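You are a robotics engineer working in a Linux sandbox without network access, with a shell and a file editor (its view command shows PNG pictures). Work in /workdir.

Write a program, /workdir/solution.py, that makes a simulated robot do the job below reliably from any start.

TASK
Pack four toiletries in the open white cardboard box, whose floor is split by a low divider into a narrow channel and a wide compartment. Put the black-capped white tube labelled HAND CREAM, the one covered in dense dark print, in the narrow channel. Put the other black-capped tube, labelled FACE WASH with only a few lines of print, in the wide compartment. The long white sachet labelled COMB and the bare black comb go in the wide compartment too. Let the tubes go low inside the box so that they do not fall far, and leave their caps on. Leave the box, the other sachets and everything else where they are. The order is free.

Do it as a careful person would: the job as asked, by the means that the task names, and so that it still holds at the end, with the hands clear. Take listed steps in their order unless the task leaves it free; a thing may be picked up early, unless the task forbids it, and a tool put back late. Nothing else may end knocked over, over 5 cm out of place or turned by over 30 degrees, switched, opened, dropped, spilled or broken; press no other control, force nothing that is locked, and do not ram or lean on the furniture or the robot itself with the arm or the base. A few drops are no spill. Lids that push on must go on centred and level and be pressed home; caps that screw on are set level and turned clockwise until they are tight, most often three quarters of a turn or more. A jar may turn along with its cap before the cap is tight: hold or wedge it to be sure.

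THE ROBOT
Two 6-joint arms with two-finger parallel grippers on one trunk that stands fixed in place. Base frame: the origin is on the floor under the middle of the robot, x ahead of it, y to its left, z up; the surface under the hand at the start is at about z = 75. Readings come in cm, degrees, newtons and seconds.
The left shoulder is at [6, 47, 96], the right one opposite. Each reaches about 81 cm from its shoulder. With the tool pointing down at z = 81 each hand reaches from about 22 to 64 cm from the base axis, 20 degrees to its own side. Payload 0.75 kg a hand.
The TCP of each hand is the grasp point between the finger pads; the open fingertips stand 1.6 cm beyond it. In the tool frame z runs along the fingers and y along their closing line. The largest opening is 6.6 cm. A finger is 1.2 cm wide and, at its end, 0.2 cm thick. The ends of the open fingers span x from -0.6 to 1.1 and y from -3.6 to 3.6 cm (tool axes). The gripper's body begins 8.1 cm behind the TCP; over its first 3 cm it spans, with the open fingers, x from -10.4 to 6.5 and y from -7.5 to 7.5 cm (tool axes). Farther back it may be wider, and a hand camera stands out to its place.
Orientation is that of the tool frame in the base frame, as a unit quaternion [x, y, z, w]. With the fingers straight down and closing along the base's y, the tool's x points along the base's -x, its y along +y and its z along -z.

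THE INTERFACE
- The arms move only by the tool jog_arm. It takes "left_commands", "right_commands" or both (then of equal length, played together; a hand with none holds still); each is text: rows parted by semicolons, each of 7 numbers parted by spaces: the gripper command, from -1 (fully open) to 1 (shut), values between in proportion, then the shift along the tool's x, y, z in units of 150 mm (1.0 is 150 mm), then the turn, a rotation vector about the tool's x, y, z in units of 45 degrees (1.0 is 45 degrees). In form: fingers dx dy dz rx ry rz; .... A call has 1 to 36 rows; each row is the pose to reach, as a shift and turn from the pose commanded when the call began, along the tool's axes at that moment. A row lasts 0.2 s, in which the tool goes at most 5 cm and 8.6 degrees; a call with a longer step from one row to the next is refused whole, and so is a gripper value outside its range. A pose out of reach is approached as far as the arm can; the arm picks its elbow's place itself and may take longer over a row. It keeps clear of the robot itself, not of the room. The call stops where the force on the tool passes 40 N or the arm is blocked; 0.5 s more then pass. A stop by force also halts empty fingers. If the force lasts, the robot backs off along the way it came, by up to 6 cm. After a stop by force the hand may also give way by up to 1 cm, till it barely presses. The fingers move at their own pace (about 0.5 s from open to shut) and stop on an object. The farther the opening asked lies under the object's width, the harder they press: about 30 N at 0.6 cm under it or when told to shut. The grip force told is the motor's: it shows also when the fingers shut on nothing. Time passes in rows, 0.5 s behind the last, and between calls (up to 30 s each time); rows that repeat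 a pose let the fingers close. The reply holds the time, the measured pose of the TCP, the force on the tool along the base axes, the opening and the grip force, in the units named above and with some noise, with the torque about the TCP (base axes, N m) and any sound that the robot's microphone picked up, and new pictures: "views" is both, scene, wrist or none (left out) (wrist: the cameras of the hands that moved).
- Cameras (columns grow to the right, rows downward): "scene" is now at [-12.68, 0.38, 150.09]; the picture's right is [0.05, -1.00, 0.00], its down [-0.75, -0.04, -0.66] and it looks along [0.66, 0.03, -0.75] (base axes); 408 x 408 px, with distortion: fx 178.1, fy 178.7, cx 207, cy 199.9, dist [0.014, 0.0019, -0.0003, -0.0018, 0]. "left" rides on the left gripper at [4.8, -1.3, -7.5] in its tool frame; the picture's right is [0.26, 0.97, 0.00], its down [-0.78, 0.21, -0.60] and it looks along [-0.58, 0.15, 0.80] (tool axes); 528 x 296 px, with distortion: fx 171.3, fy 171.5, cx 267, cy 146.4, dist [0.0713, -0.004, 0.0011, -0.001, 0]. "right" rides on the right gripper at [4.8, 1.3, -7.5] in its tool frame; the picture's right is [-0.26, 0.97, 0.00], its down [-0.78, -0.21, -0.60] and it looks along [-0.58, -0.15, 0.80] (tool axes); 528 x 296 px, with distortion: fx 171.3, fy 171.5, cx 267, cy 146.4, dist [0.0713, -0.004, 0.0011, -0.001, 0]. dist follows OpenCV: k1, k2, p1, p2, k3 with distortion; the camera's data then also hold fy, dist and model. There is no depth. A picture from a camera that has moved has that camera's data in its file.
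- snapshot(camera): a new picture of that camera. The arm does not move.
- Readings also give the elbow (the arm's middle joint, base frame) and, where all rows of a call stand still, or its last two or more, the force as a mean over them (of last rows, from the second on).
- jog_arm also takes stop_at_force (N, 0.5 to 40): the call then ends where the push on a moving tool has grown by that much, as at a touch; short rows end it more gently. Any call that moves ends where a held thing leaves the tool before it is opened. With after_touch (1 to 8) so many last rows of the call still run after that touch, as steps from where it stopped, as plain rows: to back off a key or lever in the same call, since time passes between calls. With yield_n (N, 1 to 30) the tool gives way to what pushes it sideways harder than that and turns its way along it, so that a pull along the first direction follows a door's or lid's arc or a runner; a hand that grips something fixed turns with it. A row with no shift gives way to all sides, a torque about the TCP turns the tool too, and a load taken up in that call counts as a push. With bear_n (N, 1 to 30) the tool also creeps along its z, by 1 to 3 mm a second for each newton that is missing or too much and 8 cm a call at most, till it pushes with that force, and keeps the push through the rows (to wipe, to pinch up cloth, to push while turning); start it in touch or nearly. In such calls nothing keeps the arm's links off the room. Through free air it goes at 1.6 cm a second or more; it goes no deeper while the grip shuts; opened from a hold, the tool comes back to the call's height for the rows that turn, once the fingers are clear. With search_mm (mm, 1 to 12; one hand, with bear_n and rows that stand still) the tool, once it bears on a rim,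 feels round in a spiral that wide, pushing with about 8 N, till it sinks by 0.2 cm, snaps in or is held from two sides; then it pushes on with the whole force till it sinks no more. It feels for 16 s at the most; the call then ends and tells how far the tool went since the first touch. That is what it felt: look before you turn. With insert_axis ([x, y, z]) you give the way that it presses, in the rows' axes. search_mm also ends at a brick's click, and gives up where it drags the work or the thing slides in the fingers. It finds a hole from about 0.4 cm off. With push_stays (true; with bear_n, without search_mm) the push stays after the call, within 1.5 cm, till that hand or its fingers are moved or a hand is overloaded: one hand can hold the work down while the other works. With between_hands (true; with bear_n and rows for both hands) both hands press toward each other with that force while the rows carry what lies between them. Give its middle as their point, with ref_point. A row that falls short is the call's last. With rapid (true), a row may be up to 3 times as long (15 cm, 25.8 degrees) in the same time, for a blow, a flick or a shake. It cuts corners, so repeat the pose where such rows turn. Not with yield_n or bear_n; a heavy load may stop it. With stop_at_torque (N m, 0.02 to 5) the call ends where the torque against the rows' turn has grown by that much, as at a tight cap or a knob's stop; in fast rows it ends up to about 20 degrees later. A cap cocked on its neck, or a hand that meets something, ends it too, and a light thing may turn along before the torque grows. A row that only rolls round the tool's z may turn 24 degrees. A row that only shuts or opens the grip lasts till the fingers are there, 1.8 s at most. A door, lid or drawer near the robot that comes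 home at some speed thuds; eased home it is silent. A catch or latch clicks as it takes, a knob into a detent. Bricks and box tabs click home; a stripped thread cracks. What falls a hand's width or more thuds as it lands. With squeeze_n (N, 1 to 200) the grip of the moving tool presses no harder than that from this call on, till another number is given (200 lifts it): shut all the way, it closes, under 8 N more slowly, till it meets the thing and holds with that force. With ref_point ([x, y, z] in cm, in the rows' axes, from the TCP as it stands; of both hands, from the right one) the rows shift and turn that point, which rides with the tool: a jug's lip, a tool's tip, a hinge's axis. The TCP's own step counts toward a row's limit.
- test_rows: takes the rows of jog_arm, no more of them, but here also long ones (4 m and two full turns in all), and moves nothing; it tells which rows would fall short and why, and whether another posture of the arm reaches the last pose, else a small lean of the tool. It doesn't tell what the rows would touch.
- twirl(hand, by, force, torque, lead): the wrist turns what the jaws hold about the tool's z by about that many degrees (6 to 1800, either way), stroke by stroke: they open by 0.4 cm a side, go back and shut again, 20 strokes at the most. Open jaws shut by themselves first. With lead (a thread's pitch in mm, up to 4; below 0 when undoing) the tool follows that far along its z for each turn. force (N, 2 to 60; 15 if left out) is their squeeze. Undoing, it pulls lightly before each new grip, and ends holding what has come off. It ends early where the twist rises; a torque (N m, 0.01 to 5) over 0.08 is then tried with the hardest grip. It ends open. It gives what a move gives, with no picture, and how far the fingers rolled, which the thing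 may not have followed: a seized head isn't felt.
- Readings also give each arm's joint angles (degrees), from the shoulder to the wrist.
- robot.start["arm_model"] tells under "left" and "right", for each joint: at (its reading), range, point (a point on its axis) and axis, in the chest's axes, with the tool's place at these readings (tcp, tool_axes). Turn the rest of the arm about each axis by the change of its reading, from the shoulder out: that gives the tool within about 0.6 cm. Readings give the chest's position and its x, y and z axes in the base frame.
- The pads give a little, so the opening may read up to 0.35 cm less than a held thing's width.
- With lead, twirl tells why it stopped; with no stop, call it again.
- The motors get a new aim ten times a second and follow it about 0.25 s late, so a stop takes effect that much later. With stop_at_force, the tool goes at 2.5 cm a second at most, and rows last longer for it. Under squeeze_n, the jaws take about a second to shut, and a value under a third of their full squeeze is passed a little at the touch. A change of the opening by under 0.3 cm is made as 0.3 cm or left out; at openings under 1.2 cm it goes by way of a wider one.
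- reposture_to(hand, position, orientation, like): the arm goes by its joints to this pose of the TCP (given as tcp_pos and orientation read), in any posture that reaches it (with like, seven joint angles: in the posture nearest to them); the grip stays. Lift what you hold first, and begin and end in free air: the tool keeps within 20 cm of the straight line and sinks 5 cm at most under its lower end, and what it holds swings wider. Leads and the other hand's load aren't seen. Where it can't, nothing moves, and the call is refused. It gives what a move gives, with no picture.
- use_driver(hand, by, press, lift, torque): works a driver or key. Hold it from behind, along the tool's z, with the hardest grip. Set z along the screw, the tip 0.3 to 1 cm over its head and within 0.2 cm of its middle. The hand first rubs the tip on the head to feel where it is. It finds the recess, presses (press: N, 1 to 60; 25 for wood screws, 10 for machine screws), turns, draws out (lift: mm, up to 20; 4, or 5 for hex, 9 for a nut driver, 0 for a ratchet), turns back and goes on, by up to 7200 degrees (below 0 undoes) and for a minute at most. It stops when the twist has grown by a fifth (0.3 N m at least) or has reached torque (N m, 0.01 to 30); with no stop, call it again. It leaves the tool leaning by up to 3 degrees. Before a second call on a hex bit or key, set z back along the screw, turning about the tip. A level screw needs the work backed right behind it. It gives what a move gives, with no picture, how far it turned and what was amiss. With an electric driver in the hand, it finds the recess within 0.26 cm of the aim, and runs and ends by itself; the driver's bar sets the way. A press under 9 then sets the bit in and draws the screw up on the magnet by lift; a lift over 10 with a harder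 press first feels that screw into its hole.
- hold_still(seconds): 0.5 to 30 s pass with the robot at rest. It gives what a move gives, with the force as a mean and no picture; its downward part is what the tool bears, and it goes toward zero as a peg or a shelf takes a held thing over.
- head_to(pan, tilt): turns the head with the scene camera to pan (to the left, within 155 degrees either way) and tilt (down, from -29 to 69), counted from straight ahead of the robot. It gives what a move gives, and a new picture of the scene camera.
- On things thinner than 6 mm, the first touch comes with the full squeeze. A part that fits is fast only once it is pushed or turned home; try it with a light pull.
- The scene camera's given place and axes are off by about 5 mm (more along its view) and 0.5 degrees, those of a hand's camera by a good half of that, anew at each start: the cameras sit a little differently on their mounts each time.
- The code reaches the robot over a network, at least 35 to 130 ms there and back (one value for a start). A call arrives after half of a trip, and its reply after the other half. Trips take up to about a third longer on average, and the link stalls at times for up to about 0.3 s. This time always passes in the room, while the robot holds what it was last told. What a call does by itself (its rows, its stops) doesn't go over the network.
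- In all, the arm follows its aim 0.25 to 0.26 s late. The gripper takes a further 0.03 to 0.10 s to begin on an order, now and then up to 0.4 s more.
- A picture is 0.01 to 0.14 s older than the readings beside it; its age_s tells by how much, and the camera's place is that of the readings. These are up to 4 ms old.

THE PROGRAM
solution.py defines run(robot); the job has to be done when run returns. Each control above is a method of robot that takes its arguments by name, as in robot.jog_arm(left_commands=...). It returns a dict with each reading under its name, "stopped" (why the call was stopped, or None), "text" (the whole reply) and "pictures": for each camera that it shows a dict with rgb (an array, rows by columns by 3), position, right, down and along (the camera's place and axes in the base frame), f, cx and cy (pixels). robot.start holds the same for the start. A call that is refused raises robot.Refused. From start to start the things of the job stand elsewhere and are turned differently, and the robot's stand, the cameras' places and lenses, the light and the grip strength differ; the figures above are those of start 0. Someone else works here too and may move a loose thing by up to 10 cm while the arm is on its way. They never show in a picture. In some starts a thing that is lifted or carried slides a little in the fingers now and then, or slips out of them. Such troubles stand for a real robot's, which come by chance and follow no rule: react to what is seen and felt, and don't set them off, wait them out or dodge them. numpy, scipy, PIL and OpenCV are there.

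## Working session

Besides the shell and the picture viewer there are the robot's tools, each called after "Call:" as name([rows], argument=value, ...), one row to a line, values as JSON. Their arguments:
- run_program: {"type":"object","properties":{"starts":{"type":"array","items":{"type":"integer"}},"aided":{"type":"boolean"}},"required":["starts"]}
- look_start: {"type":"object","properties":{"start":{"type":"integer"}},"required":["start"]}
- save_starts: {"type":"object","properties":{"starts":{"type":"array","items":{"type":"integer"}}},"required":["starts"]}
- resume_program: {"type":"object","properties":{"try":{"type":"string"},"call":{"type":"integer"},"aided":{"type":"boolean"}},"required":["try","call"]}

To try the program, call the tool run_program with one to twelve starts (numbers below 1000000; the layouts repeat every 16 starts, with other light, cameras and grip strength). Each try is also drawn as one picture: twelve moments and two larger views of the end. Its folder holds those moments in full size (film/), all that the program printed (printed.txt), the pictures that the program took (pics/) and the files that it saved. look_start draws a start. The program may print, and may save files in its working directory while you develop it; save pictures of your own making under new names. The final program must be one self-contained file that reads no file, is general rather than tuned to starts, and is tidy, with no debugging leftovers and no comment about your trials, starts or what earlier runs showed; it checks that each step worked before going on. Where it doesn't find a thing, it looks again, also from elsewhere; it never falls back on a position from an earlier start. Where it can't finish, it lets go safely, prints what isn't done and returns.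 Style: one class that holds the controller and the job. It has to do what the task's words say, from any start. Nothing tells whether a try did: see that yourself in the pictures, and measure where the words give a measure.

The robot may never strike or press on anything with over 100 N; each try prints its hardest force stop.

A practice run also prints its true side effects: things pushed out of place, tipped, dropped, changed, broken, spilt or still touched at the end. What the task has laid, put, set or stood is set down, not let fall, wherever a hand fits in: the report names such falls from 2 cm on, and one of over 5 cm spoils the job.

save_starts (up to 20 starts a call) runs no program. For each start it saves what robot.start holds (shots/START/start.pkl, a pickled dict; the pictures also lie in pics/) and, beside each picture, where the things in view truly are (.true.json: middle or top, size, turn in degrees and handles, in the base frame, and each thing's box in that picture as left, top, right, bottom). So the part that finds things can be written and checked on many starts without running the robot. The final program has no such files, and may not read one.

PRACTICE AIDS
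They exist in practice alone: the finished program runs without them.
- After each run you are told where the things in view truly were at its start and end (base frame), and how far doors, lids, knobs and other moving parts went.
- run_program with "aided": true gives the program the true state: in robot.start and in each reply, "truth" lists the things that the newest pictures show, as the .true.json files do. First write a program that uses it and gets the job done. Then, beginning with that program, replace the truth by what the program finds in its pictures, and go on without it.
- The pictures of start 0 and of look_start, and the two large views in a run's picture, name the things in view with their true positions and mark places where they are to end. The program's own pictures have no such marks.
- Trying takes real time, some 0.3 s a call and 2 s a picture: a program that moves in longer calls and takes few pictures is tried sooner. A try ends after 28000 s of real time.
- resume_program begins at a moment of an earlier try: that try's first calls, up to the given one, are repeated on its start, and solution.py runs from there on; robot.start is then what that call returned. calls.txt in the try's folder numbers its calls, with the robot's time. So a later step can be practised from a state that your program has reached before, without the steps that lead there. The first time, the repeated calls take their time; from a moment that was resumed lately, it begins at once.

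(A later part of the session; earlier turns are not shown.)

```bash
cd /workdir && cat src/c_arm.py src/d_plan.py
```

```text
# ---------------------------------------------------------------- the arms

UPPER_ARM = np.array([5.955, 0, 30.0])
FOREARM = 30.0
WRIST_TO_TCP = 19.98
# The wrist's distance from the shoulder: beyond the easy reach, joint friction reads as a large force.
EASY_REACH, REACH = 56.0, 60.0
WRIST_TO_TOOL = np.array([[0, 0, 1.0], [0, 1, 0], [-1, 0, 0]])
JOINT_LOW = np.array([-150, -90, 20, -115, 12, -166])
JOINT_HIGH = np.array([150, 67, 170, 115, 114, 166])
DECK_X, DECK_Z = 17.5, 83.5
OPEN = 6.6


def shoulder(hand):
    return np.array([6.0, 47.0 * SIDE[hand], 96.0])


def forward(hand, q):
    """The tool's pose at these joint angles."""
    s, q = SIDE[hand], np.moveaxis(q, -1, 0)
    upper = turn("zy", -s * q[0], q[1])
    fore = upper @ turn("y", q[2] - 90)
    tool = fore @ turn("xyx", -s * q[3], q[4], -s * q[5]) @ WRIST_TO_TOOL
    return pose(shoulder(hand) + upper @ UPPER_ARM + FOREARM * fore[..., 0] + WRIST_TO_TCP * tool[..., 2], tool)


def wrist_of(hand, tool):
    """The wrist as seen from the shoulder."""
    return tool[..., :3, 3] - WRIST_TO_TCP * tool[..., :3, 2] - shoulder(hand)


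def joints(hand, tool):
    """The joint angles for this pose of the tool, elbow up and wrist bent down."""
    s, w = SIDE[hand], wrist_of(hand, tool)
    a, b, d = np.linalg.norm(UPPER_ARM), FOREARM, np.linalg.norm(w, axis=-1)
    crook = np.arctan2(UPPER_ARM[0], UPPER_ARM[2])
    at_shoulder = np.arccos(np.clip((a * a + d * d - b * b) / (2 * a * d), -1, 1))
    at_elbow = np.arccos(np.clip((a * a + b * b - d * d) / (2 * a * b), -1, 1))
    heading, lean, bend = np.degrees([np.arctan2(w[..., 1], w[..., 0]), np.arccos(w[..., 2] / d) - crook - at_shoulder,
                                      np.pi + crook - at_elbow])
    m = np.swapaxes(turn("zy", heading, lean + bend - 90), -1, -2) @ tool[..., :3, :3] @ WRIST_TO_TOOL.T
    twist, flex, roll = np.degrees([np.arctan2(m[..., 1, 0], -m[..., 2, 0]), np.arccos(np.clip(m[..., 0, 0], -1, 1)),
                                    np.arctan2(m[..., 0, 1], m[..., 0, 2])])
    return np.stack([-s * heading, lean, bend, -s * twist, flex, -s * roll], -1)


def strain(hand, tool):
    """Cost of stretching the arm to a pose; it is steep beyond what the arm can do."""
    q, reach = joints(hand, tool), np.linalg.norm(wrist_of(hand, tool), axis=-1)
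    return (0.06 * excess(reach - EASY_REACH) ** 2 + 10 * excess(reach - REACH)
            + 2 * (excess(JOINT_LOW - q) + excess(q - JOINT_HIGH)).sum(-1))


def raised(hand, tool, height):
    """The pose so much higher, drawn toward the shoulder so that a stretched arm stretches no more."""
    reach = np.clip(np.linalg.norm(wrist_of(hand, tool), axis=-1), EASY_REACH, REACH)
    tool = pose(tool[..., :3, 3] + vector(0, 0, height), tool[..., :3, :3])
    w = wrist_of(hand, tool)
    radius = np.linalg.norm(w[..., :2], axis=-1)
    tool[..., :2, 3] -= w[..., :2] * excess(1 - np.sqrt(excess(reach ** 2 - w[..., 2] ** 2)) / radius)[..., None]
    return tool


def row_count(hand, q):
    """How many rows each step of a series of joint angles takes at full pace."""
    tools = forward(hand, q)
    steps = inv(tools[:-1]) @ tools[1:]
    spin = np.degrees(Rotation.from_matrix(steps[:, :3, :3]).magnitude())
    return np.maximum(np.linalg.norm(steps[:, :3, 3], axis=1) / 4, spin / 7)


def wire_box(low, high, step=1.2):
    corners = np.array(list(itertools.product(*zip(low, high))), float)
    return np.vstack([along(corners[i], corners[j], step) for i in range(8) for j in range(i) if i ^ j in (1, 2, 4)])


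def finger_points(gap):
    lines = [along(a, b, 0.9)[:-1] for side in (-1, 1) for corner in finger_slices(gap, side).swapaxes(0, 1)
             for a, b in zip(corner, corner[1:])]
    return np.vstack(lines)


def body_points(hand):
    """Rail, both camera housings, motor and wrist, in the tool's frame."""
    y = -1.3 * SIDE[hand]
    return np.unique(np.vstack([
        wire_box((-1.7, -7.5, -10.4), (2.2, 7.5, -7.5), 1.5), wire_box((4.5, y - 0.9, -9.4), (6.5, y + 0.9, -7.3), 2.5),
        wire_box((-10.4, -3, -13.9), (-6, 3, -9.9), 2.5), wire_box((-6, -3, -13), (-3.4, 3, -12), 3),
        wire_box((-3.4, -2.6, -17), (2, 2.6, -10), 2), wire_box((-3, -3, -23), (3, 3, -17), 2)]), axis=0)


BODY = {hand: body_points(hand) for hand in SIDE}


# ---------------------------------------------------------------- room to move

def corner_distance(aside, above):
    return np.hypot(excess(aside), excess(above)) + np.minimum(np.maximum(aside, above), 0)


def clearance(hand, tool, points, box):
    """Least distance of points of the tool, and of the forearm, from the box's walls and the robot's deck."""
    local = inv(box) @ tool
    inside = np.all(np.abs(local[..., :2, 3]) < BOX_IN, -1)[..., None]

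    def from_walls(p):
        u, v = np.abs(p[..., 0]), np.abs(p[..., 1])
        aside = np.where(inside, np.minimum(BOX_IN[0] - u, BOX_IN[1] - v), np.maximum(u - BOX_OUT[0], v - BOX_OUT[1]))
        return corner_distance(aside, p[..., 2] - RIM).min(-1)

    q = joints(hand, tool)
    elbow = shoulder(hand) + turn("zy", -SIDE[hand] * q[..., 0], q[..., 1]) @ UPPER_ARM
    forearm = np.linspace(shoulder(hand) + wrist_of(hand, tool), elbow, 10, axis=-2)
    world = apply(tool, points)
    return np.minimum.reduce([from_walls(apply(local, points)), from_walls(apply(inv(box), forearm)) - 3,
                              corner_distance(world[..., 0] - DECK_X, world[..., 2] - DECK_Z).min(-1) - 0.5])


def solid_distance(points, solids):
    """Least distance of points from solids, each a pose with its low and high corner."""
    least = np.full(points.shape[:-2], 9.0)
    for frame, low, high in solids:
        out = np.abs(apply(inv(frame), points) - np.add(low, high) / 2) - np.subtract(high, low) / 2
        least = np.minimum(least, corner_distance(np.maximum(out[..., 0], out[..., 1]), out[..., 2]).min(-1))
    return least


def crowding(distance, wanted):
    """Cost of having less room than wanted; it grows steeply below half of that."""
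    return excess(1 - distance / wanted) ** 2 + 5 * excess(wanted / 2 - distance)


# ---------------------------------------------------------------- planning

GRIP_RANGE = {"tube": (-3.2, 3.4), "sachet": (-0.4, 0.4), "comb": (-7.5, 7.5)}
# The fingers' opening before they take a thing and after they let it go. They pinch up a fold of the sachet's film.
PICK_GAP = {"tube": 5.4, "sachet": 3.6, "comb": 4.0}
FREE_GAP = {"tube": 4.2, "sachet": 4.6, "comb": 3.1}
BALANCE = {"tube": (-1.3, 0, 0.98), "sachet": (0, 0, 0.45), "comb": (-0.3, 0.1, 0.2)}
MAX_PITCH = 42
TIP_X, TIP_Z = (-0.3, 0.85), 1.6
# Each compartment's floor, from its low to its high corner.
NARROW = np.array([(-11.1, 8.15), (11.1, 11.9)])
WIDE = np.array([(-11.1, -10.6), (11.1, 4.3)])
COMPARTMENT = {"hand cream": NARROW, "sachet": WIDE, "comb": WIDE, "face wash": WIDE}


def minimise(cost, low, high, start=None, size=48, rounds=50):
    """Differential evolution; cost takes one array for each parameter."""
    rng = np.random.default_rng(0)
    crowd = rng.uniform(low, high, (5 * size, len(low)))
    if start is not None:
        crowd[:size] = np.clip(start + 0.1 * (crowd[:size] - crowd.mean(0)), low, high)
    costs = cost(*crowd.T)
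    keep = np.argsort(costs)[:size]
    crowd, costs = crowd[keep], costs[keep]
    for _ in range(rounds):
        leader = crowd[np.argsort(costs)[rng.integers(size // 6, size=size)]]
        step = rng.uniform(0.3, 0.9, (size, 1)) * (leader - crowd + rng.permutation(crowd) - rng.permutation(crowd))
        trial = np.clip(crowd + step * (rng.random(crowd.shape) < 0.85), low, high)
        trial_costs = cost(*trial.T)
        better = trial_costs < costs
        crowd[better], costs[better] = trial[better], trial_costs[better]
    return float(costs.min()), crowd[np.argmin(costs)]


def width_at(kind, spot):
    return 2 * section_at(kind, spot)[..., 3]


def grip_pose(kind, spot, pitch, flip):
    """The tool in a thing's frame: fingertips on the surface, pads on either side of the spot."""
    rotation = turn("zy", 180 * flip, -pitch) @ DOWN
    section = section_at(kind, spot)
    height = np.max([-rotation[..., 2, :] @ (x, 0, TIP_Z) for x in TIP_X], 0)
    pad = np.mean(TIP_X) * rotation[..., 0]
    pad += rotation[..., 2] * ((section[..., 2] - height - pad[..., 2]) / rotation[..., 2, 2])[..., None]
    return pose(vector(spot - pad[..., 0], section[..., 1], height), rotation)


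def grip_cost(kind, spot, pitch):
    taper = np.abs(width_at(kind, spot + 0.9) - width_at(kind, spot - 0.9)) if kind == "comb" else 0
    return 0.4 * (pitch / MAX_PITCH) ** 2 + 0.012 * (spot - BALANCE[kind][0]) ** 2 + 3 * taper


def pick_cost(hand, kind, tool, box, solids):
    """Cost of coming down to this pose with open fingers."""
    fingers = finger_points(PICK_GAP[kind])
    points = np.vstack([fingers[::2], BODY[hand]])
    steps = np.array([tool, raised(hand, tool, 6), raised(hand, tool, 13)])
    return (strain(hand, steps).max(0) + 2 * crowding(clearance(hand, steps, points, box).min(0), 1.2)
            + crowding(solid_distance(apply(tool, fingers[fingers[:, 2] > -2]), solids), 0.6))


def lay_pose(kind, box, solids, u, v, yaw, slope, roll, lift):
    """A thing over a place of the box's floor, lift above first touch; also the height of what it touches."""
    thing = box @ pose(vector(u, v, 0), turn("zyx", yaw, slope, roll))
    points = apply(thing, HULLS[kind])
    ground = np.full(points.shape[:-1], box[2, 3] + FLOOR)
    for frame, low, high in solids:
        out = np.abs(apply(inv(frame), points) - np.add(low, high) / 2) - np.subtract(high, low) / 2
        ground = np.maximum(ground, frame[2, 3] + high[2] - 2 * excess(out[..., :2].max(-1)))
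    thing[..., 2, 3] += (ground - points[..., 2]).max(-1) + lift
    return thing, ground.max(-1) - box[2, 3] - FLOOR


def lay_cost(hand, name, grip, box, solids, *place):
    """Cost of letting go there: mostly how far the thing's middle has still to fall."""
    kind = KIND[name]
    thing, pile = lay_pose(kind, box, solids, *place)
    tool = thing @ grip
    fingers = finger_points(FREE_GAP[kind])
    body = np.vstack([fingers[::2], BODY[hand]])
    load = apply(inv(grip), HULLS[kind])
    steps = np.array([tool, *(raised(hand, tool, height) for height in (5, 10, 15))])
    room = np.minimum(clearance(hand, steps[:3], body, box).min(0), clearance(hand, steps, load, box).min(0))
    blocks = [(box, *block) for block in BLOCKS]
    tips = apply(tool, fingers[fingers[:, 2] > -2])
    fall = apply(thing, [BALANCE[kind]])[..., 0, 2] - BALANCE[kind][2] - box[2, 3] - FLOOR
    lying = apply(flat_pose(*place[:3], FLOOR), HULLS[kind])
    low, high = COMPARTMENT[name]
    if COMPARTMENT[name] is NARROW:
        fit = (0.5 * excess(0.4 - solid_distance(apply(box, lying), blocks))
               + 2 * excess(0.25 - solid_distance(apply(thing, HULLS[kind]), blocks)))
    else:
        fit = crowding(np.minimum(lying[..., :2] - low, high - lying[..., :2]).min((-2, -1)), 0.9)
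        if kind != "tube":
            fit = fit + 0.2 * np.minimum(lying[..., 1].max(-1) - low[1], high[1] - lying[..., 1].min(-1)) - 0.2 * width_at(kind, 5)
    return (fall + 0.2 * excess(fall - pile) ** 2 - 0.3 * pile + fit + strain(hand, steps).max(0) + 2 * crowding(room, 1.2)
            + 3 * excess(0.3 - solid_distance(tips, blocks + solids)) + 3 * excess(box[2, 3] + FLOOR - tips[..., 2].min(-1)))


def lay_bounds(name, yaw):
    """Limits of the place, turn, slope, roll and lift of a thing that points about along yaw."""
    (u0, v0), (u1, v1) = COMPARTMENT[name]
    if COMPARTMENT[name] is NARROW:
        return (u0, (v0 + v1) / 2 - 0.1, yaw - 1, -60, -35, 0), (u1, (v0 + v1) / 2 + 0.1, yaw + 1, 60, 35, 2)
    return (u0, v0, yaw - 90, -45, -30, 0), (u1, v1, yaw + 90, 45, 30, 2)


def plan_packing(hand, name, thing, box, solids, packed):
    """The cheapest grip and place, as (cost, grip, place); with thing None, any grip may be had."""
    kind, (first, last) = KIND[name], GRIP_RANGE[KIND[name]]
    plans = []
    for flip, yaw in itertools.product((0, 1), (0, 180)):
        def cost(spot, pitch, *place):
            grip = grip_pose(kind, spot, pitch, flip)
            total = grip_cost(kind, spot, pitch) + lay_cost(hand, name, grip, box, packed, *place)
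            return total if thing is None else total + pick_cost(hand, kind, thing @ grip, box, solids)

        low, high = lay_bounds(name, yaw)
        total, best = minimise(cost, (first, -MAX_PITCH, *low), (last, MAX_PITCH, *high))
        plans.append((total, (*best[:2], flip), best[2:]))
    return min(plans, key=lambda plan: plan[0])


def plan_place(hand, name, grip, box, packed, start):
    """The cheapest place for a thing as it is held, as (cost, place)."""
    low, high = lay_bounds(name, 180 * np.rint(start[2] / 180))
    return minimise(lambda *place: lay_cost(hand, name, grip, box, packed, *place), low, high, start)


def plan_relay(giver, taker, kind, thing, second, box, solids):
    """A grip and a free place on the table from where the taker gets the second grip, as (cost, grip, pose)."""
    first, last = GRIP_RANGE[kind]
    plans = []
    for flip in (0, 1):
        def cost(spot, pitch, x, y, yaw):
            grip, there = grip_pose(kind, spot, pitch, flip), flat_pose(x, y, yaw)
            points = apply(there, HULLS[kind])
            room = np.minimum(solid_distance(points, solids + [(box, np.r_[-BOX_OUT, 0], np.r_[BOX_OUT, RIM])]),
                              points[..., 0].min(-1) - max(DECK_X + 3, box[0, 3] - 40))
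            return (grip_cost(kind, spot, pitch) + pick_cost(giver, kind, thing @ grip, box, solids)
                    + pick_cost(giver, kind, there @ grip, box, solids) + crowding(room, 2)
                    + pick_cost(taker, kind, there @ second, box, solids) + 0.002 * np.abs(y - box[1, 3]))

        total, best = minimise(cost, (first, -MAX_PITCH, DECK_X, box[1, 3] - 25, -180),
                               (last, MAX_PITCH, box[0, 3], box[1, 3] + 20, 180), size=72)
        plans.append((total, (*best[:2], flip), flat_pose(*best[2:])))
    return min(plans, key=lambda plan: plan[0])


def plan_view(hand, picture, mount, targets, distance, box, now):
    """A pose from which the hand's camera sees the targets past its open fingers, as (cost, pose)."""
    free = np.pad(1 - finger_mask(picture, mount, OPEN), 1).astype(np.uint8)
    margin = cv2.distanceTransform(free, cv2.DIST_L2, 3) - cv2.distanceTransform(1 - free, cv2.DIST_L2, 3)
    points = np.vstack([finger_points(OPEN)[::4], BODY[hand]])
    middle = targets.mean(0)
    in_box = apply(inv(box), targets)

    def tool_at(x, y, z, yaw, pitch):
        return pose(vector(x, y, z), turn("zy", yaw, -pitch) @ DOWN)

    def cost(*parameters):
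        tool = tool_at(*parameters)
        camera = tool @ mount
        uv = project(picture, apply(inv(camera), targets))[0]
        within = np.clip(uv, 0, np.subtract(free.shape[::-1], 3))
        short = excess(12 - sample(margin, within + 1)) + np.abs(uv - within).sum(-1)
        eye = (inv(box) @ camera)[:, None, :3, 3]
        at_rim = in_box[:, :2] + (eye - in_box)[..., :2] * ((RIM - in_box[:, 2]) / np.maximum((eye - in_box)[..., 2], 1))[..., None]
        walled = (np.abs(in_box[:, :2]) < BOX_IN).all(-1) * excess(np.abs(at_rim) - BOX_IN).max(-1)
        return (3 * np.tanh(short / 40 + walled / 3).mean(-1) + 3 * strain(hand, tool)
                + 3 * crowding(clearance(hand, tool, points, box), 3.5) + 0.3 * (parameters[4] / 45) ** 2
                + (np.linalg.norm(camera[:, :3, 3] - middle, axis=1) / distance - 1) ** 2
                + 0.001 * np.abs(joints(hand, tool) - now).max(-1))

    total, best = minimise(cost, (*(middle[:2] - 25), TABLE_Z + 9, -180, -25), (*(middle[:2] + 25), TABLE_Z + 35, 180, 50))
    return total, tool_at(*best)


def find_slide(picture, strokes, to_camera, held, pattern):
    """How a tube has slid and swung in the tool's frame since its print gave this pattern, and how well it matches."""
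    def moved(x, z, swing):
        return pose(vector(x, 0, z), turn("y", swing))

    def likeness(*slide):
        return print_pattern(picture, strokes, to_camera @ moved(*slide) @ held) @ pattern

    def cost(x, z, swing):
        return 0.02 * (x ** 2 + z ** 2 + (swing / 20) ** 2) - likeness(x, z, swing)

    slide = np.zeros(3)
    if likeness(*slide) < 0.5:
        best = minimise(cost, (-2, -0.5, -60), (2, 1.5, 60), slide, size=150, rounds=30)[1]
        print("slide", round(likeness(*slide), 2), round(likeness(*best), 2), np.round(best, 1))
        if likeness(*best) > max(0.55, likeness(*slide) + 0.2):
            slide = best
    return moved(*slide), likeness(*slide)
```

```bash
cd /workdir && cat src/e_job.py
```

```text
# ---------------------------------------------------------------- the controller and the job

# Prior spreads (cm, degrees) of the six numbers that are estimated for each of these.
SPREAD = {"left joints": (1.2, 1.2, 1.5, 3.5, 2.5, 3), "left": (0.2, 0.2, 0.2, 0.5, 0.5, 0.5),
          "right joints": (1.2, 1.2, 1.5, 3.5, 2.5, 3), "right": (0.2, 0.2, 0.2, 0.5, 0.5, 0.5),
          "scene": (0.7, 0.7, 0.7, 0.5, 0.5, 0.5), "box": (1.5, 1.5, 0.02, 0.05, 0.05, 3),
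          **{name: (1.5, 1.5, 0.05, 0.5, 0.5, 5) for name in KIND}}
PART = {key: slice(6 * i, 6 * i + 6) for i, key in enumerate(SPREAD)}
JUST_TAKEN = (0.2, 0.15, 0.1, 2, 0.5, 2.5)
IN_HAND = (0.5, 0.15, 0.3, 4, 5, 3)
IN_BOX = (1.2, 0.8, 0.4, 6, 6, 5)
# By how many degrees a command has to lead each joint to turn it down and up; the robot refines these as it moves.
LEADS = np.array([(-0.2, -2.8, -0.7, -0.3, -0.55, -0.3), (0.2, -0.5, 0.35, 0.3, 0.15, 0.3)])
LEAD_PLAY = np.array([0.4, 1.6, 1.0, 0.5, 0.6, 0.5])
RELUCTANCE = np.array([0.01, 0.02, 0.01, 0.003, 0.003, 0.001])
SQUEEZE = {"tube": 27, "sachet": 28, "comb": 20}
# How far the fingertips are sent into the table, and how far a held thing may hang.
PRESS = {"tube": 0.3, "sachet": 0.6, "comb": 0.6}
LET_GO_AT = {"tube": -0.3, "sachet": 0.1, "comb": -0.3}
SAG = {"tube": 1.0, "sachet": 4.0, "comb": 1.0}
EMPTY_GAP = 0.07
# Least scores of a search, and least supports of a fit.
FOUND, FOUND_IN_BOX = {"tube": 0.6, "sachet": 0.66, "comb": 0.66}, 0.4
SEEN, SEEN_IN_BOX, TRACKED = 0.6, 0.5, 0.45
HEAD_POSES = ((2, 50), (14, 44), (-12, 44), (2, 36))
ATTEMPTS, ROUNDS = 4, 3
# A plan that costs more than this strains the arm or leaves it no room.
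MAX_COST, MAX_RELAY_COST = 14, 8


class Setback(Exception):
    """A step did not work; the thing is looked for anew."""


class Packer:
    """Finds the box and the four things, and packs them one by one under the eye of the hand cameras.

    One Kalman filter holds the errors of the joint readings and of the scene camera, and the poses of the box and
    the things. Every picture updates it by a fit of known outlines.
    """

    def __init__(self, robot):
        self.robot = robot
        self.now = dict(robot.start)
        self.pictures = dict(robot.start["pictures"])
        self.command = {}
        self.leads = {hand: LEADS.copy() for hand in SIDE}
        self.fingers = dict.fromkeys(SIDE, -1.0)
        self.parked = dict.fromkeys(SIDE, False)
        self.mounts = {hand: [] for hand in SIDE}
        self.calibrated = set()
        self.x = np.zeros(6 * len(SPREAD))
        self.cov = np.diag(np.concatenate(list(SPREAD.values())) ** 2)
        self.base = {}
        self.holder = {}
        self.pattern = None
        self.tubes_known = False
        self.origin = {}
        self.overturned = set()
        self.misses = dict.fromkeys(KIND, 0)
        self.packed = []

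    # ------------------------------------------------------------ what is known

    def reading(self, hand):
        return pose(self.now[f"{hand}_tcp_pos"], Rotation.from_quat(self.now[f"{hand}_orientation"]).as_matrix())

    def angles(self, hand):
        return np.delete(self.now[f"{hand}_joint angles"], 2).astype(float)

    def gap(self, hand):
        return self.now[f"{hand}_finger_gap"]

    def tool(self, hand, x=None):
        """Where the tool truly is."""
        x, q = self.x if x is None else x, self.angles(hand)
        error = difference(forward(hand, q + x[PART[f"{hand} joints"]]), forward(hand, q))
        return nudged(self.reading(hand), error + x[PART[hand]])

    def mount(self, hand):
        shift = np.median(self.mounts[hand], 0) if self.mounts[hand] else np.zeros(3)
        return pose(shift) @ self.pictures[hand]["mount"]

    def eye(self, camera, x=None):
        x = self.x if x is None else x
        if camera == "scene":
            return nudged(camera_pose(self.pictures[camera]), x[PART[camera]])
        return self.tool(camera, x) @ self.mount(camera)

    def where(self, name, x=None):
        x = self.x if x is None else x
        if name in self.holder:
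            return self.tool(self.holder[name], x) @ nudged(np.eye(4), x[PART[name]]) @ self.base[name]
        return nudged(self.base[name], x[PART[name]])

    def grip(self, name):
        """The tool in the frame of the thing that it holds."""
        return inv(self.where(name)) @ self.tool(self.holder[name])

    def solids(self, names):
        return [(self.where(name), HULLS[KIND[name]].min(0), HULLS[KIND[name]].max(0)) for name in names]

    def others(self, name):
        return [other for other in KIND if other != name and other in self.base]

    def suppose(self, name, here, spread=None):
        """Start the estimate of a pose afresh."""
        part = PART[name]
        self.base[name], self.x[part] = here, 0
        self.cov[part], self.cov[:, part] = 0, 0
        self.cov[part, part] = np.diag(np.square(SPREAD[name] if spread is None else spread))

    def doubt(self, key, spread):
        self.cov[PART[key], PART[key]] += np.diag(np.square(spread))

    # ------------------------------------------------------------ seeing

    def look(self, hand):
        """Take a picture with a hand's camera; empty fingers show how the camera sits on the hand."""
        self.stand(hand, views="wrist")
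        picture = self.pictures[hand] = dict(self.now["pictures"][hand])
        picture["mount"] = inv(self.reading(hand)) @ camera_pose(picture)
        if self.gap(hand) > 3.8 and hand not in self.holder.values() and len(self.mounts[hand]) < 9:
            edges = finger_edges(self.gap(hand))
            shift, _, support = register(picture, lambda eye: edges, lambda x: inv(pose(x) @ picture["mount"]),
                                         [0.25] * 3, search=16)
            if support > 0.5:
                self.mounts[hand].append(shift)

    def cover(self, camera, name):
        """The part of a picture where the fingers, a held thing or things packed later hide the named one."""
        picture = self.pictures[camera]
        if camera == "scene":
            return np.zeros(picture["rgb"].shape[:2], np.float32)
        mask = finger_mask(picture, self.mount(camera), self.gap(camera))
        above = self.packed[self.packed.index(name) + 1:] if name in self.packed else []
        for other in above + [held for held, hand in self.holder.items() if hand == camera and held != name]:
            mask = np.maximum(mask, thing_mask(picture, inv(self.eye(camera)) @ self.where(other), KIND[other]))
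        return mask

    def fit(self, camera, name):
        """Fit a thing's outline to the last picture: the support, and the estimates that would follow."""
        def to_camera(x):
            return inv(self.eye(camera, x)) @ self.where(name, x)

        def model(eye):
            if name == "box":
                return box_model(eye)
            edges, to_box = outline(KIND[name], eye, name in self.overturned), inv(self.where("box")) @ self.where(name)
            return edges[~hidden(apply(to_box, edges[:, :3]), apply(to_box, [eye])[0], WALLS + BLOCKS)]

        here, slope = to_camera(self.x), np.zeros((6, len(self.x)))
        for key in {camera, f"{camera} joints", name} & set(PART):
            for i in range(len(self.x))[PART[key]]:
                slope[:, i] = difference(to_camera(self.x + 0.01 * np.eye(len(self.x))[i]), here) / 0.01
        gain = self.cov @ slope.T @ np.linalg.inv(np.linalg.cholesky(slope @ self.cov @ slope.T)).T
        z, information, support = register(self.pictures[camera], model, lambda z: to_camera(self.x + gain @ z),
                                           np.ones(6), self.cover(camera, name), 9 if camera == "scene" else 40)
        cov = self.cov - gain @ (np.eye(6) - np.linalg.inv(information)) @ gain.T
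        return support * (z @ z < 30), self.x + gain @ z, cov

    def observe(self, camera, name, needed=SEEN):
        support, x, cov = self.fit(camera, name)
        if support >= needed:
            self.x, self.cov = x, cov
        return support >= needed

    def observe_any(self, camera, name, poses, spread=None, needed=SEEN):
        """Of several supposed poses of a thing, go on with the one that fits best; the comb may lie either side up."""
        def assume(here, overturned):
            self.suppose(name, here, spread)
            self.overturned = self.overturned - {name} | ({name} if overturned else set())

        sides = (False, True) if name == "comb" and name not in self.holder else (name in self.overturned,)
        fits = []
        for case in itertools.product(poses, sides):
            assume(*case)
            fits.append((*self.fit(camera, name), case))
        support, x, cov, case = max(fits, key=lambda fit: fit[0])
        assume(*case)
        if support >= needed:
            self.x, self.cov = x, cov
        return support >= needed

    def view_plan(self, hand, targets, distance):
        return plan_view(hand, self.pictures[hand], self.mount(hand), targets, distance, self.where("box"), self.angles(hand))

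    def view(self, hand, targets, distance):
        """Take a picture of these points with the hand's camera."""
        self.fingers[hand] = -1.0
        self.travel(hand, self.view_plan(hand, targets, distance)[1])
        self.look(hand)

    # ------------------------------------------------------------ moving

    def update(self, reply):
        before = {hand: self.angles(hand) for hand in SIDE}
        self.now.update(reply)
        for hand in SIDE:
            keep, part = np.exp(-np.abs(self.angles(hand) - before[hand]).max() / 40), PART[hand]
            self.x[part] *= keep
            self.cov[part] *= keep
            self.cov[:, part] *= keep
            self.doubt(hand, np.multiply(SPREAD[hand], np.sqrt(1 - keep ** 2)))

    def reposture(self, hand, aim):
        """Command joint angles outright; this also makes the command known again after a stop."""
        goal = forward(hand, aim)
        self.update(self.robot.reposture_to(hand=hand, position=goal[:3, 3].tolist(),
                                            orientation=Rotation.from_matrix(goal[:3, :3]).as_quat().tolist(),
                                            like=np.insert(aim, 2, 0).tolist()))
        self.command[hand] = joints(hand, self.reading(hand)) if self.now["stopped"] else aim

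    def send(self, hand, aims, **options):
        """Command joint angles, a row for each; tells whether all of them were played."""
        for first in range(0, len(aims), 36):
            batch = np.array(aims[first:first + 36])
            steps = inv(forward(hand, self.command[hand])) @ forward(hand, batch)
            rows = np.c_[np.full(len(batch), self.fingers[hand]), steps[:, :3, 3] / 15,
                         Rotation.from_matrix(steps[:, :3, :3]).as_rotvec(degrees=True) / 45]
            text = "; ".join(" ".join(f"{value:.6f}" for value in row) for row in rows)
            self.update(self.robot.jog_arm(**{f"{hand}_commands": text}, **options))
            self.command[hand] = batch[-1]
            if self.now["stopped"] or "out of reach" in self.now["text"]:
                self.reposture(hand, self.angles(hand) + self.leads[hand].mean(0))
                return False
        return True

    def stand(self, hand, rows=1, **options):
        for _ in range(5):
            if self.send(hand, [self.command[hand]] * rows, **options):
                return

    def needed_angles(self, hand, goal):
        """The joint readings at which the tool truly is at the goal."""
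        return joints(hand, nudged(goal, -self.x[PART[hand]])) - self.x[PART[f"{hand} joints"]]

    def follow(self, hand, route, pace, learn):
        """Go through joint readings, easing in at the end; each command leads its joint by the friction."""
        leads, last = self.leads[hand], self.angles(hand)
        lead, way = np.clip(self.command[hand] - last, *(leads + [[-1], [1]])), np.zeros(6, int)
        readings, aims = [last], [self.command[hand]]
        for q in np.maximum(route, JOINT_LOW - 4):
            moving = np.abs(q - last) > 0.07
            way = np.where(moving, np.sign(q - last), way).astype(int)
            lead = np.where(moving, np.where(way > 0, leads[1], leads[0]), lead)
            q = np.where(moving, q, last)
            readings += [last, q]
            aims += [last + lead, q + lead]
            last = q
        rows = np.cumsum(np.r_[0, np.maximum(row_count(hand, np.array(readings)) / pace, row_count(hand, np.array(aims))) + 1e-6])
        times = rows[-1] - np.r_[0, 0.15, 0.45, np.arange(1.05, rows[-1], 1)][::-1]
        done = self.send(hand, np.array([np.interp(times[times > 0], rows, column) for column in np.transpose(aims)]).T)
        if done and learn:
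            leads[(way + 1) // 2, range(6)] += 0.6 * np.abs(way) * (last - self.angles(hand))
            np.clip(leads, LEADS - LEAD_PLAY, LEADS + LEAD_PLAY, out=leads)
        return done

    def drive(self, hand, route, pace=1.0, learn=True):
        """Follow joint readings to their end. A stretched arm's friction can stop a call: then go on more slowly."""
        self.parked[hand] = False
        for _ in range(10):
            if self.follow(hand, route, pace, learn):
                return
            self.stand(hand, 6 if hand in self.holder.values() else 1)
            self.feel_hold(hand)
            nearest = np.argmin(np.linalg.norm(forward(hand, np.array(route))[:, :3, 3] - self.reading(hand)[:3, 3], axis=1)
                                + 0.1 * np.abs(route - self.angles(hand)).max(1))
            route, pace = route[nearest:], max(0.6 * pace, 0.2)
        raise Setback(f"the {hand} arm does not get on")

    def glide(self, hand, goal, pace=0.5):
        """Move the tool straight to a pose nearby."""
        start = self.tool(hand)
        step = difference(goal, start)
        count = int(max(np.linalg.norm(step[:3]) / 2, np.linalg.norm(step[3:]) / 4)) + 1
        self.drive(hand, [self.needed_angles(hand, nudged(start, step * (k + 1) / count)) for k in range(count)], pace)

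    def rise(self, hand, height):
        start = self.tool(hand)
        self.drive(hand, [self.needed_angles(hand, tool) for tool in raised(hand, start, along(0, height, 1.5)[1:])], 0.5)

    def correct(self, hand, goal, learn=True):
        """A short move to the goal that turns the joints little and minds the place more than the tilt."""
        q, weight = self.angles(hand), np.array([1, 1, 1, 0.2, 0.2, 0.2])
        slope = np.array([weight * difference(forward(hand, q + e), forward(hand, q - e)) for e in 0.5 * np.eye(6)]).T
        step = np.linalg.solve(slope.T @ slope + np.diag(RELUCTANCE), slope.T @ (weight * difference(goal, self.tool(hand))))
        self.drive(hand, [q + step], 0.25, learn)

    def settle(self, hand, goal, tolerance, slack=0.0, tries=4):
        """Bring the tool to a pose; its height may stay off by the slack."""
        for _ in range(tries):
            miss = difference(goal, self.tool(hand))
< truncated lines 296-387 >
...ded in areas:
            matches = search(picture, inv(frame) @ eye, edges, low, high, np.arange(0, 360, 5.0), np.maximum(cover, blocked))
            found += [(score - needed, frame @ flat_pose(x, y, yaw, 0)) for score, x, y, yaw in matches if score > needed]
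            print("sightings", camera, name, np.round(matches[:3], 2).tolist())
        return [here for _, here in sorted(found, key=lambda entry: -entry[0]) if self.plausible(name, here)]

    def plausible(self, name, here):
        """A match is false where it is the other tube, or a white ledge of the box that passes for the sachet."""
        local = inv(self.where("box")) @ here
        on_ledge = (np.all(np.abs(local[:2, 3]) < BOX_OUT) and abs(local[1, 0]) < 0.25
                    and not WIDE[0, 1] + 0.5 < local[1, 3] < WIDE[1, 1] - 0.5)
        return not (name == "sachet" and on_ledge or any(np.linalg.norm((self.where(other) - here)[:2, 3]) < 2.5
                                                         for other in self.others(name) if KIND[other] == KIND[name]))

    def calibrate(self, hand):
        """Learn the arm's joint errors from two views of the box."""
        for attempt in range(2):
            if hand in self.calibrated:
                return
            if attempt:
                self.find_box()
            for height, distance in ((RIM, 32), (2.55, 28)):
                self.view(hand, apply(self.where("box"), BOX_EDGES[BOX_EDGES[:, 2] == height][::12, :3]), distance)
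                if self.observe(hand, "box"):
                    self.calibrated.add(hand)
        if hand not in self.calibrated:
            raise Setback(f"the {hand} camera does not find the box")

    def survey_of(self, targets, distance):
        """Look at these points with the hand that gets the better view, by preference one that is ready; returns that hand."""
        hand = min(SIDE, key=lambda hand: self.view_plan(hand, targets, distance)[0] + 0.15 * self.parked[hand]
                   + 0.3 * (hand not in self.calibrated) + 0.005 * np.linalg.norm(shoulder(hand) - targets.mean(0)))
        self.calibrate(hand)
        self.view(hand, targets, distance)
        self.observe(hand, "box")
        return hand

    def inspect(self, name):
        """Look at a thing from close by; returns the hand that saw it, or None."""
        here, inside = self.where(name), self.in_box(name)
        hand = self.survey_of(apply(here, HULLS[KIND[name]]), 24 if inside else 19)
        poses = [here] if KIND[name] == "sachet" else [here, here @ pose(rotation=turn("z", 180))]
        if self.observe_any(hand, name, poses, IN_BOX if inside else None, SEEN_IN_BOX if inside else SEEN):
            return hand
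        return None

    def find(self, name):
        """Look for a thing from the head, round its last place, and then all over from above; returns the hand that saw it."""
        patch = np.array(list(itertools.product((-7, 0, 7), (-9, 0, 9), (0,))), float)
        spots = [apply(inv(self.where("box")), [self.where(name)[:3, 3]])[0, :2]] if name in self.base else []
        self.base.pop(name, None)
        self.find_box()
        for spot in [None, *spots, (0, 0), (4, 6), (-4, -6), (-22, 12), (-22, -12), (-8, -26), (-8, 28)]:
            camera = "scene" if spot is None else self.survey_of(apply(self.where("box"), patch + (*spot, FLOOR)), 28)
            for here in self.sightings(camera, name)[:2]:
                self.suppose(name, here)
                if hand := self.inspect(name):
                    return hand
                del self.base[name]
        raise Setback(f"the {name} is nowhere to be seen")

    def survey(self):
        """Find the box and the things in the head's view; which tube is which is still open."""
        self.find_box()
        for name in KIND:
            for here in self.sightings("scene", name)[:1]:
                self.suppose(name, here)

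    def tell_tubes(self):
        """Look at both tubes from close by, and name them by how densely they are printed."""
        prints = {}
        for name in ("hand cream", "face wash"):
            hand = name in self.base and self.inspect(name) or self.find(name)
            prints[name] = print_share(self.pictures[hand], inv(self.eye(hand)) @ self.where(name))
        print(prints)
        if max(prints.values()) < 1.4 * min(prints.values()):
            raise Setback("the tubes look alike")
        for name, here in zip(("face wash", "hand cream"), [self.where(tube) for tube in sorted(prints, key=prints.get)]):
            self.suppose(name, here)
        self.tubes_known = True

    def in_box(self, name):
        return bool(np.all(np.abs((inv(self.where("box")) @ self.where(name))[:2, 3]) < BOX_IN))

    def in_place(self, name):
        """Whether the thing lies in its compartment."""
        (_, low), (_, high) = COMPARTMENT[name]
        axis = apply(inv(self.where("box")) @ self.where(name), SHAPES[KIND[name]][[0, -1], :3])
        middle = axis.mean(0)
        if COMPARTMENT[name] is NARROW:
            return self.in_box(name) and low + 0.8 < middle[1] < high - 0.5 and middle[2] < 2.6
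        return self.in_box(name) and low + 0.3 < middle[1] < high - 0.3 and axis[:, 1].max() < high + 2 and middle[2] < 5

    # ------------------------------------------------------------ handling

    def pick(self, hand, name, grip):
        kind = KIND[name]
        self.calibrate(hand)
        self.fingers[hand] = 1 - 2 * PICK_GAP[kind] / OPEN
        self.travel(hand, raised(hand, self.where(name) @ grip_pose(kind, *grip), 9))
        for height, tolerance in ((4, 0.5), (1.5, 0.15)):
            self.look(hand)
            self.doubt(name, (0.4, 0.4, 0, 0, 0, 2))
            if not self.observe(hand, name, TRACKED):
                raise Setback(f"the {name} is not where it was")
            goal = self.where(name) @ grip_pose(kind, *grip)
            self.settle(hand, raised(hand, goal, height), tolerance, 0.5)
        self.correct(hand, raised(hand, goal, -PRESS[kind] - 0.2 * min(self.misses[name], 2)), learn=False)
        print("down", np.round(difference(self.tool(hand), goal), 2))
        self.fingers[hand] = 1.0
        self.stand(hand, 3, squeeze_n=SQUEEZE[kind])
        print("gap", self.gap(hand), width_at(kind, grip[0]), np.round(difference(self.tool(hand), goal), 2))
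        self.misses[name] += 1
        if self.gap(hand) < EMPTY_GAP or abs(self.gap(hand) - (kind != "sachet") * width_at(kind, grip[0]) + 0.1) > 0.7:
            self.open_to(hand, PICK_GAP[kind])
            raise Setback(f"the fingers missed the {name}")
        self.origin[name] = self.where(name)
        self.holder[name] = hand
        self.suppose(name, inv(grip_pose(kind, *grip)), JUST_TAKEN)
        self.look(hand)
        if kind != "sachet":
            self.observe(hand, name)
        if kind == "tube":
            picture = self.pictures[hand]
            self.pattern = print_pattern(picture, lettering(picture, self.cover(hand, name)),
                                         inv(self.eye(hand)) @ self.where(name))
        self.rise(hand, 6)
        self.look(hand)
        if not self.check_hold(hand, name) and self.misses[name] < 3:
            raise Setback(f"the {name} does not sit well in the fingers")
        self.misses[name] -= 1

    def check_hold(self, hand, name):
        """See how a thing sits in the fingers: a tube by its print, the comb by its outline. The sachet is only felt."""
        self.feel_hold(hand)
        held, picture = inv(self.grip(name)), self.pictures[hand]
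        if KIND[name] == "tube":
            slide, likeness = find_slide(picture, lettering(picture, self.cover(hand, name)), inv(self.mount(hand)),
                                         held, self.pattern)
            self.suppose(name, slide @ held, JUST_TAKEN)
            return likeness > 0.3
        self.suppose(name, held, IN_HAND)
        return name == "sachet" or self.observe(hand, name, SEEN_IN_BOX)

    def release(self, hand, name, rest, spread):
        """Open the fingers and lift them off; the thing should have come to rest at this pose."""
        self.open_to(hand, FREE_GAP["sachet"] if name == "sachet" else self.gap(hand) + 1.0)
        del self.holder[name]
        self.suppose(name, rest, spread)
        self.rise(hand, 10)

    def put_down(self, hand, name, there):
        goal = there @ self.grip(name)
        self.travel(hand, raised(hand, goal, 5))
        self.settle(hand, raised(hand, goal, 1.5), 0.4, 0.5)
        self.correct(hand, raised(hand, goal, -0.3), learn=False)
        self.release(hand, name, there, None)

    def lay(self, hand, name, place):
        """Carry a thing into the box, correcting its place by what the hand's camera sees on the way down."""
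        kind = KIND[name]

        def replan(place):
            box, packed = self.where("box"), self.solids(self.packed)
            cost, place = plan_place(hand, name, self.grip(name), box, packed, place)
            print(name, "cost", round(cost, 2), np.round(place, 1))
            if cost > MAX_COST:
                raise Setback(f"the {name} cannot be laid as it is held")
            return place, lay_pose(kind, box, packed, *place)[0] @ self.grip(name)

        for attempt in range(2):
            place, goal = replan(place)
            self.travel(hand, raised(hand, goal, 17))
            self.look(hand)
            self.check_hold(hand, name)
            self.doubt("box", (0.15, 0.15, 0, 0, 0, 0.4))
            if self.observe(hand, "box", 0.5) or attempt:
                break
            self.find_box()
        place, goal = replan(place)
        self.settle(hand, raised(hand, goal, 15), 0.6, 2.5)
        self.drive(hand, [self.needed_angles(hand, tool) for tool in raised(hand, goal, np.arange(13, 6, -2))], 0.5)
        self.look(hand)
        self.check_hold(hand, name)
        self.observe(hand, "box", 0.5)
        place, goal = replan(place)
        self.settle(hand, raised(hand, goal, 1.5), 0.2, 0.5)
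        self.correct(hand, raised(hand, goal, LET_GO_AT[kind]), learn=False)
        print("down", np.round(difference(self.tool(hand), goal), 2))
        self.feel_hold(hand)
        self.release(hand, name, lay_pose(kind, self.where("box"), self.solids(self.packed), *place[:3], 0, 0, 0)[0], IN_BOX)
        self.look(hand)
        self.observe(hand, "box")
        if not (self.observe(hand, name, SEEN_IN_BOX) or self.inspect(name)):
            raise Setback(f"the {name} is not where it was laid")

    def pack(self, name):
        """Plan and do one move into the box, by way of the table if no single grip serves well."""
        kind, thing, box = KIND[name], self.where(name), self.where("box")
        solids, packed = self.solids(self.others(name)) + [(box, *block) for block in BLOCKS], self.solids(self.packed)
        plans = {hand: plan_packing(hand, name, thing, box, solids, packed) for hand in SIDE}
        hand = min(plans, key=lambda hand: plans[hand][0])
        cost, grip, place = plans[hand]
        print(name, hand, round(cost, 2), np.round(grip, 1), np.round(place, 1))
        if cost > 3:
            ideal = {hand: plan_packing(hand, name, None, box, solids, packed) for hand in SIDE}
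            taker = min(ideal, key=lambda hand: ideal[hand][0])
            if ideal[taker][0] + 1 < cost:
                second = grip_pose(kind, *ideal[taker][1])
                relays = {giver: plan_relay(giver, taker, kind, thing, second, box, solids) for giver in SIDE}
                giver = min(relays, key=lambda hand: relays[hand][0])
                print("relay", giver, taker, ideal[taker][0], relays[giver][0], np.round(relays[giver][1], 1), relays[giver][2][:2, 3], yaw_of(relays[giver][2]))
                if relays[giver][0] < MAX_RELAY_COST and relays[giver][0] + ideal[taker][0] + 0.5 < cost:
                    self.pick(giver, name, relays[giver][1])
                    self.put_down(giver, name, relays[giver][2])
                    hand, (cost, grip, place) = taker, ideal[taker]
        if cost > MAX_COST:
            raise Setback(f"no hand gets at the {name}")
        self.pick(hand, name, grip)
        self.lay(hand, name, place)

    def let_go(self):
        """Put whatever is still in the fingers back where it was taken from."""
        for _ in range(ATTEMPTS):
            for name, hand in list(self.holder.items()):
                with contextlib.suppress(Setback, self.robot.Refused):
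                    self.feel_hold(hand)
                    self.put_down(hand, name, self.origin[name])

    # ------------------------------------------------------------ the job

    def see_to(self, name):
        """Get one thing into its compartment, looking for it anew after each setback."""
        for attempt in range(ATTEMPTS):
            try:
                if KIND[name] == "tube" and not self.tubes_known:
                    self.tell_tubes()
                elif name not in self.base or not self.inspect(name):
                    self.find(name)
                if not self.in_place(name):
                    self.pack(name)
                if not self.in_place(name):
                    raise Setback(f"the {name} has not come to rest in its compartment")
                self.packed.append(name)
                return
            except (Setback, self.robot.Refused) as setback:
                print(f"Setback: {setback}.")
                self.let_go()

    def review(self):
        """Look into the box once more, and strike off what has left its compartment."""
        if not self.packed:
            return
        hand = self.survey_of(np.vstack([apply(self.where(name), HULLS[KIND[name]][::3]) for name in self.packed]), 24)
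        unseen = []
        for name in self.packed:
            self.suppose(name, self.where(name), IN_BOX)
            if not self.observe(hand, name, SEEN):
                unseen.append(name)
        print("unseen", unseen)
        if unseen:
            self.find_box()
        for name in list(self.packed):
            if not self.in_place(name) or name in unseen and self.sightings("scene", name):
                self.packed.remove(name)

    def run(self):
        self.begin()
        for _ in range(ROUNDS):
            try:
                if "box" not in self.base:
                    self.survey()
                for name in COMPARTMENT:
                    if name not in self.packed:
                        self.see_to(name)
                self.review()
            except (Setback, self.robot.Refused) as setback:
                print(f"Setback: {setback}.")
            if len(self.packed) == len(KIND):
                break
        for hand in SIDE:
            with contextlib.suppress(Setback, self.robot.Refused):
                self.park(hand)
        for name in KIND:
            if name not in self.packed:
                print(f"Not done: the {name} is not in its compartment.")


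def run(robot):
    Packer(robot).run()
```

```bash
cd /workdir && sed -n 290,392p src/e_job.py
```

```text
        self.drive(hand, [q + step], 0.25, learn)

    def settle(self, hand, goal, tolerance, slack=0.0, tries=4):
        """Bring the tool to a pose; its height may stay off by the slack."""
        for _ in range(tries):
            miss = difference(goal, self.tool(hand))
            miss[2] -= np.clip(miss[2], -slack, slack)
            if np.linalg.norm(miss[:3]) < tolerance and np.linalg.norm(miss[3:]) < 2.5:
                break
            if np.linalg.norm(miss[:3]) > 2 or np.linalg.norm(miss[3:]) > 4:
                self.glide(hand, goal)
            else:
                self.correct(hand, nudged(self.tool(hand), miss))

    def feel_hold(self, hand):
        """Check by the fingers' gap that a load is still there."""
        for name in [name for name in self.holder if self.holder[name] == hand]:
            if self.gap(hand) < EMPTY_GAP:
                here = self.where(name)
                del self.holder[name]
                self.suppose(name, flat_pose(*here[:2, 3], yaw_of(here)))
                raise Setback(f"the {name} slipped out")

    def carried_points(self, hand):
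        loads = [apply(inv(self.grip(name)), HULLS[KIND[name]] - (0, 0, sag))
                 for name in self.holder if self.holder[name] == hand for sag in (0, SAG[KIND[name]])]
        return np.vstack([finger_points(OPEN)[::2], BODY[hand], *loads])

    def travel(self, hand, goal):
        """Rise as far as is needed to cross over to the goal, and come down on it."""
        for other in SIDE:
            if other != hand:
                self.park(other)
        start, points, box = self.tool(hand), self.carried_points(hand), self.where("box")
        routes = []
        for level in min(start[2, 3], goal[2, 3]) + np.arange(0, 34, 3):
            up, down = excess(level - start[2, 3]), excess(level - goal[2, 3])
            a, b = joints(hand, raised(hand, start, up)), joints(hand, raised(hand, goal, down))
            cross = forward(hand, np.linspace(a, b, int(np.abs(a - b).max() / 3) + 2))
            room = min(clearance(hand, cross, points, box).min(), apply(cross, points)[..., 2].min() - TABLE_Z - 1.5)
            routes.append((min(room, 2.5) - 0.001 * level, up, cross, down))
            if room >= 2.5:
                break
        _, up, cross, down = max(routes, key=lambda route: route[0])
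        path = [*raised(hand, start, np.arange(2, up, 2)), *cross, *raised(hand, goal, np.arange(0, down, 2)[::-1])]
        self.drive(hand, [self.needed_angles(hand, tool) for tool in path])

    def parking_pose(self, hand):
        return pose((27, 45 * SIDE[hand], 105), DOWN)

    def park(self, hand):
        if not self.parked[hand]:
            self.parked[hand] = True
            self.travel(hand, self.parking_pose(hand))
            self.parked[hand] = True

    def open_to(self, hand, gap):
        self.fingers[hand] = float(np.clip(1 - 2 * gap / OPEN, -1, 1))
        self.stand(hand, 2)

    # ------------------------------------------------------------ finding

    def begin(self):
        """Take both arms out of the scene camera's way."""
        for hand in SIDE:
            self.pictures[hand] = dict(self.pictures[hand], mount=inv(self.reading(hand)) @ camera_pose(self.pictures[hand]))
        for hand in SIDE:
            self.reposture(hand, joints(hand, self.parking_pose(hand)))
            self.parked[hand] = True

    def find_box(self):
        """Find the box in the head's view, turning the head if need be; what is in the box goes along with it."""
        for hand in SIDE:
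            self.park(hand)
        inside = {name: inv(self.where("box")) @ self.where(name) for name in self.packed}
        for pan, tilt in HEAD_POSES:
            self.update(self.robot.head_to(pan=pan, tilt=tilt))
            self.pictures["scene"] = self.now["pictures"]["scene"]
            self.doubt("scene", np.multiply(SPREAD["scene"], 0.3))
            score, x, y, yaw = search(self.pictures["scene"], inv(flat_pose(0, 0, 0)) @ self.eye("scene"), BOX_OUTLINE,
                                      (38, -28), (82, 38), np.arange(-45, 46, 3.0))[0]
            if score > 0.1 and self.observe_any("scene", "box", [flat_pose(x, y, yaw + half) for half in (0, 180)], None, 0.45):
                for name, here in inside.items():
                    self.suppose(name, self.where("box") @ here, IN_BOX)
                return
        raise Setback("the box is not to be seen")

    def sightings(self, camera, name):
        """Poses at which the last picture may show the thing, on the table or in the box, the clearest first."""
        picture, box, kind = self.pictures[camera], self.where("box"), KIND[name]
        eye, cover, edges = self.eye(camera), self.cover(camera, None), outline(kind, np.array([0, 0, 100.0]))[::2]
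        areas = [(flat_pose(0, 0, 0), (DECK_X, box[1, 3] - 42), (box[0, 3] + 12, box[1, 3] + 45),
                  box_mask(picture, inv(eye) @ box), FOUND[kind])]
        if camera != "scene":
            areas += [(box @ pose((0, 0, z)), -BOX_IN, BOX_IN, 1 - opening_mask(picture, inv(eye) @ box), FOUND_IN_BOX)
                      for z in (FLOOR, 2.0)]
        found = []
        for frame, low, high, blocked, needed in areas:
            matches = search(picture, inv(frame) @ eye, edges, low, high, np.arange(0, 360, 5.0), np.maximum(cover, blocked))
            found += [(score - needed, frame @ flat_pose(x, y, yaw, 0)) for score, x, y, yaw in matches if score > needed]
            print("sightings", camera, name, np.round(matches[:3], 2).tolist())
        return [here for _, here in sorted(found, key=lambda entry: -entry[0]) if self.plausible(name, here)]
```

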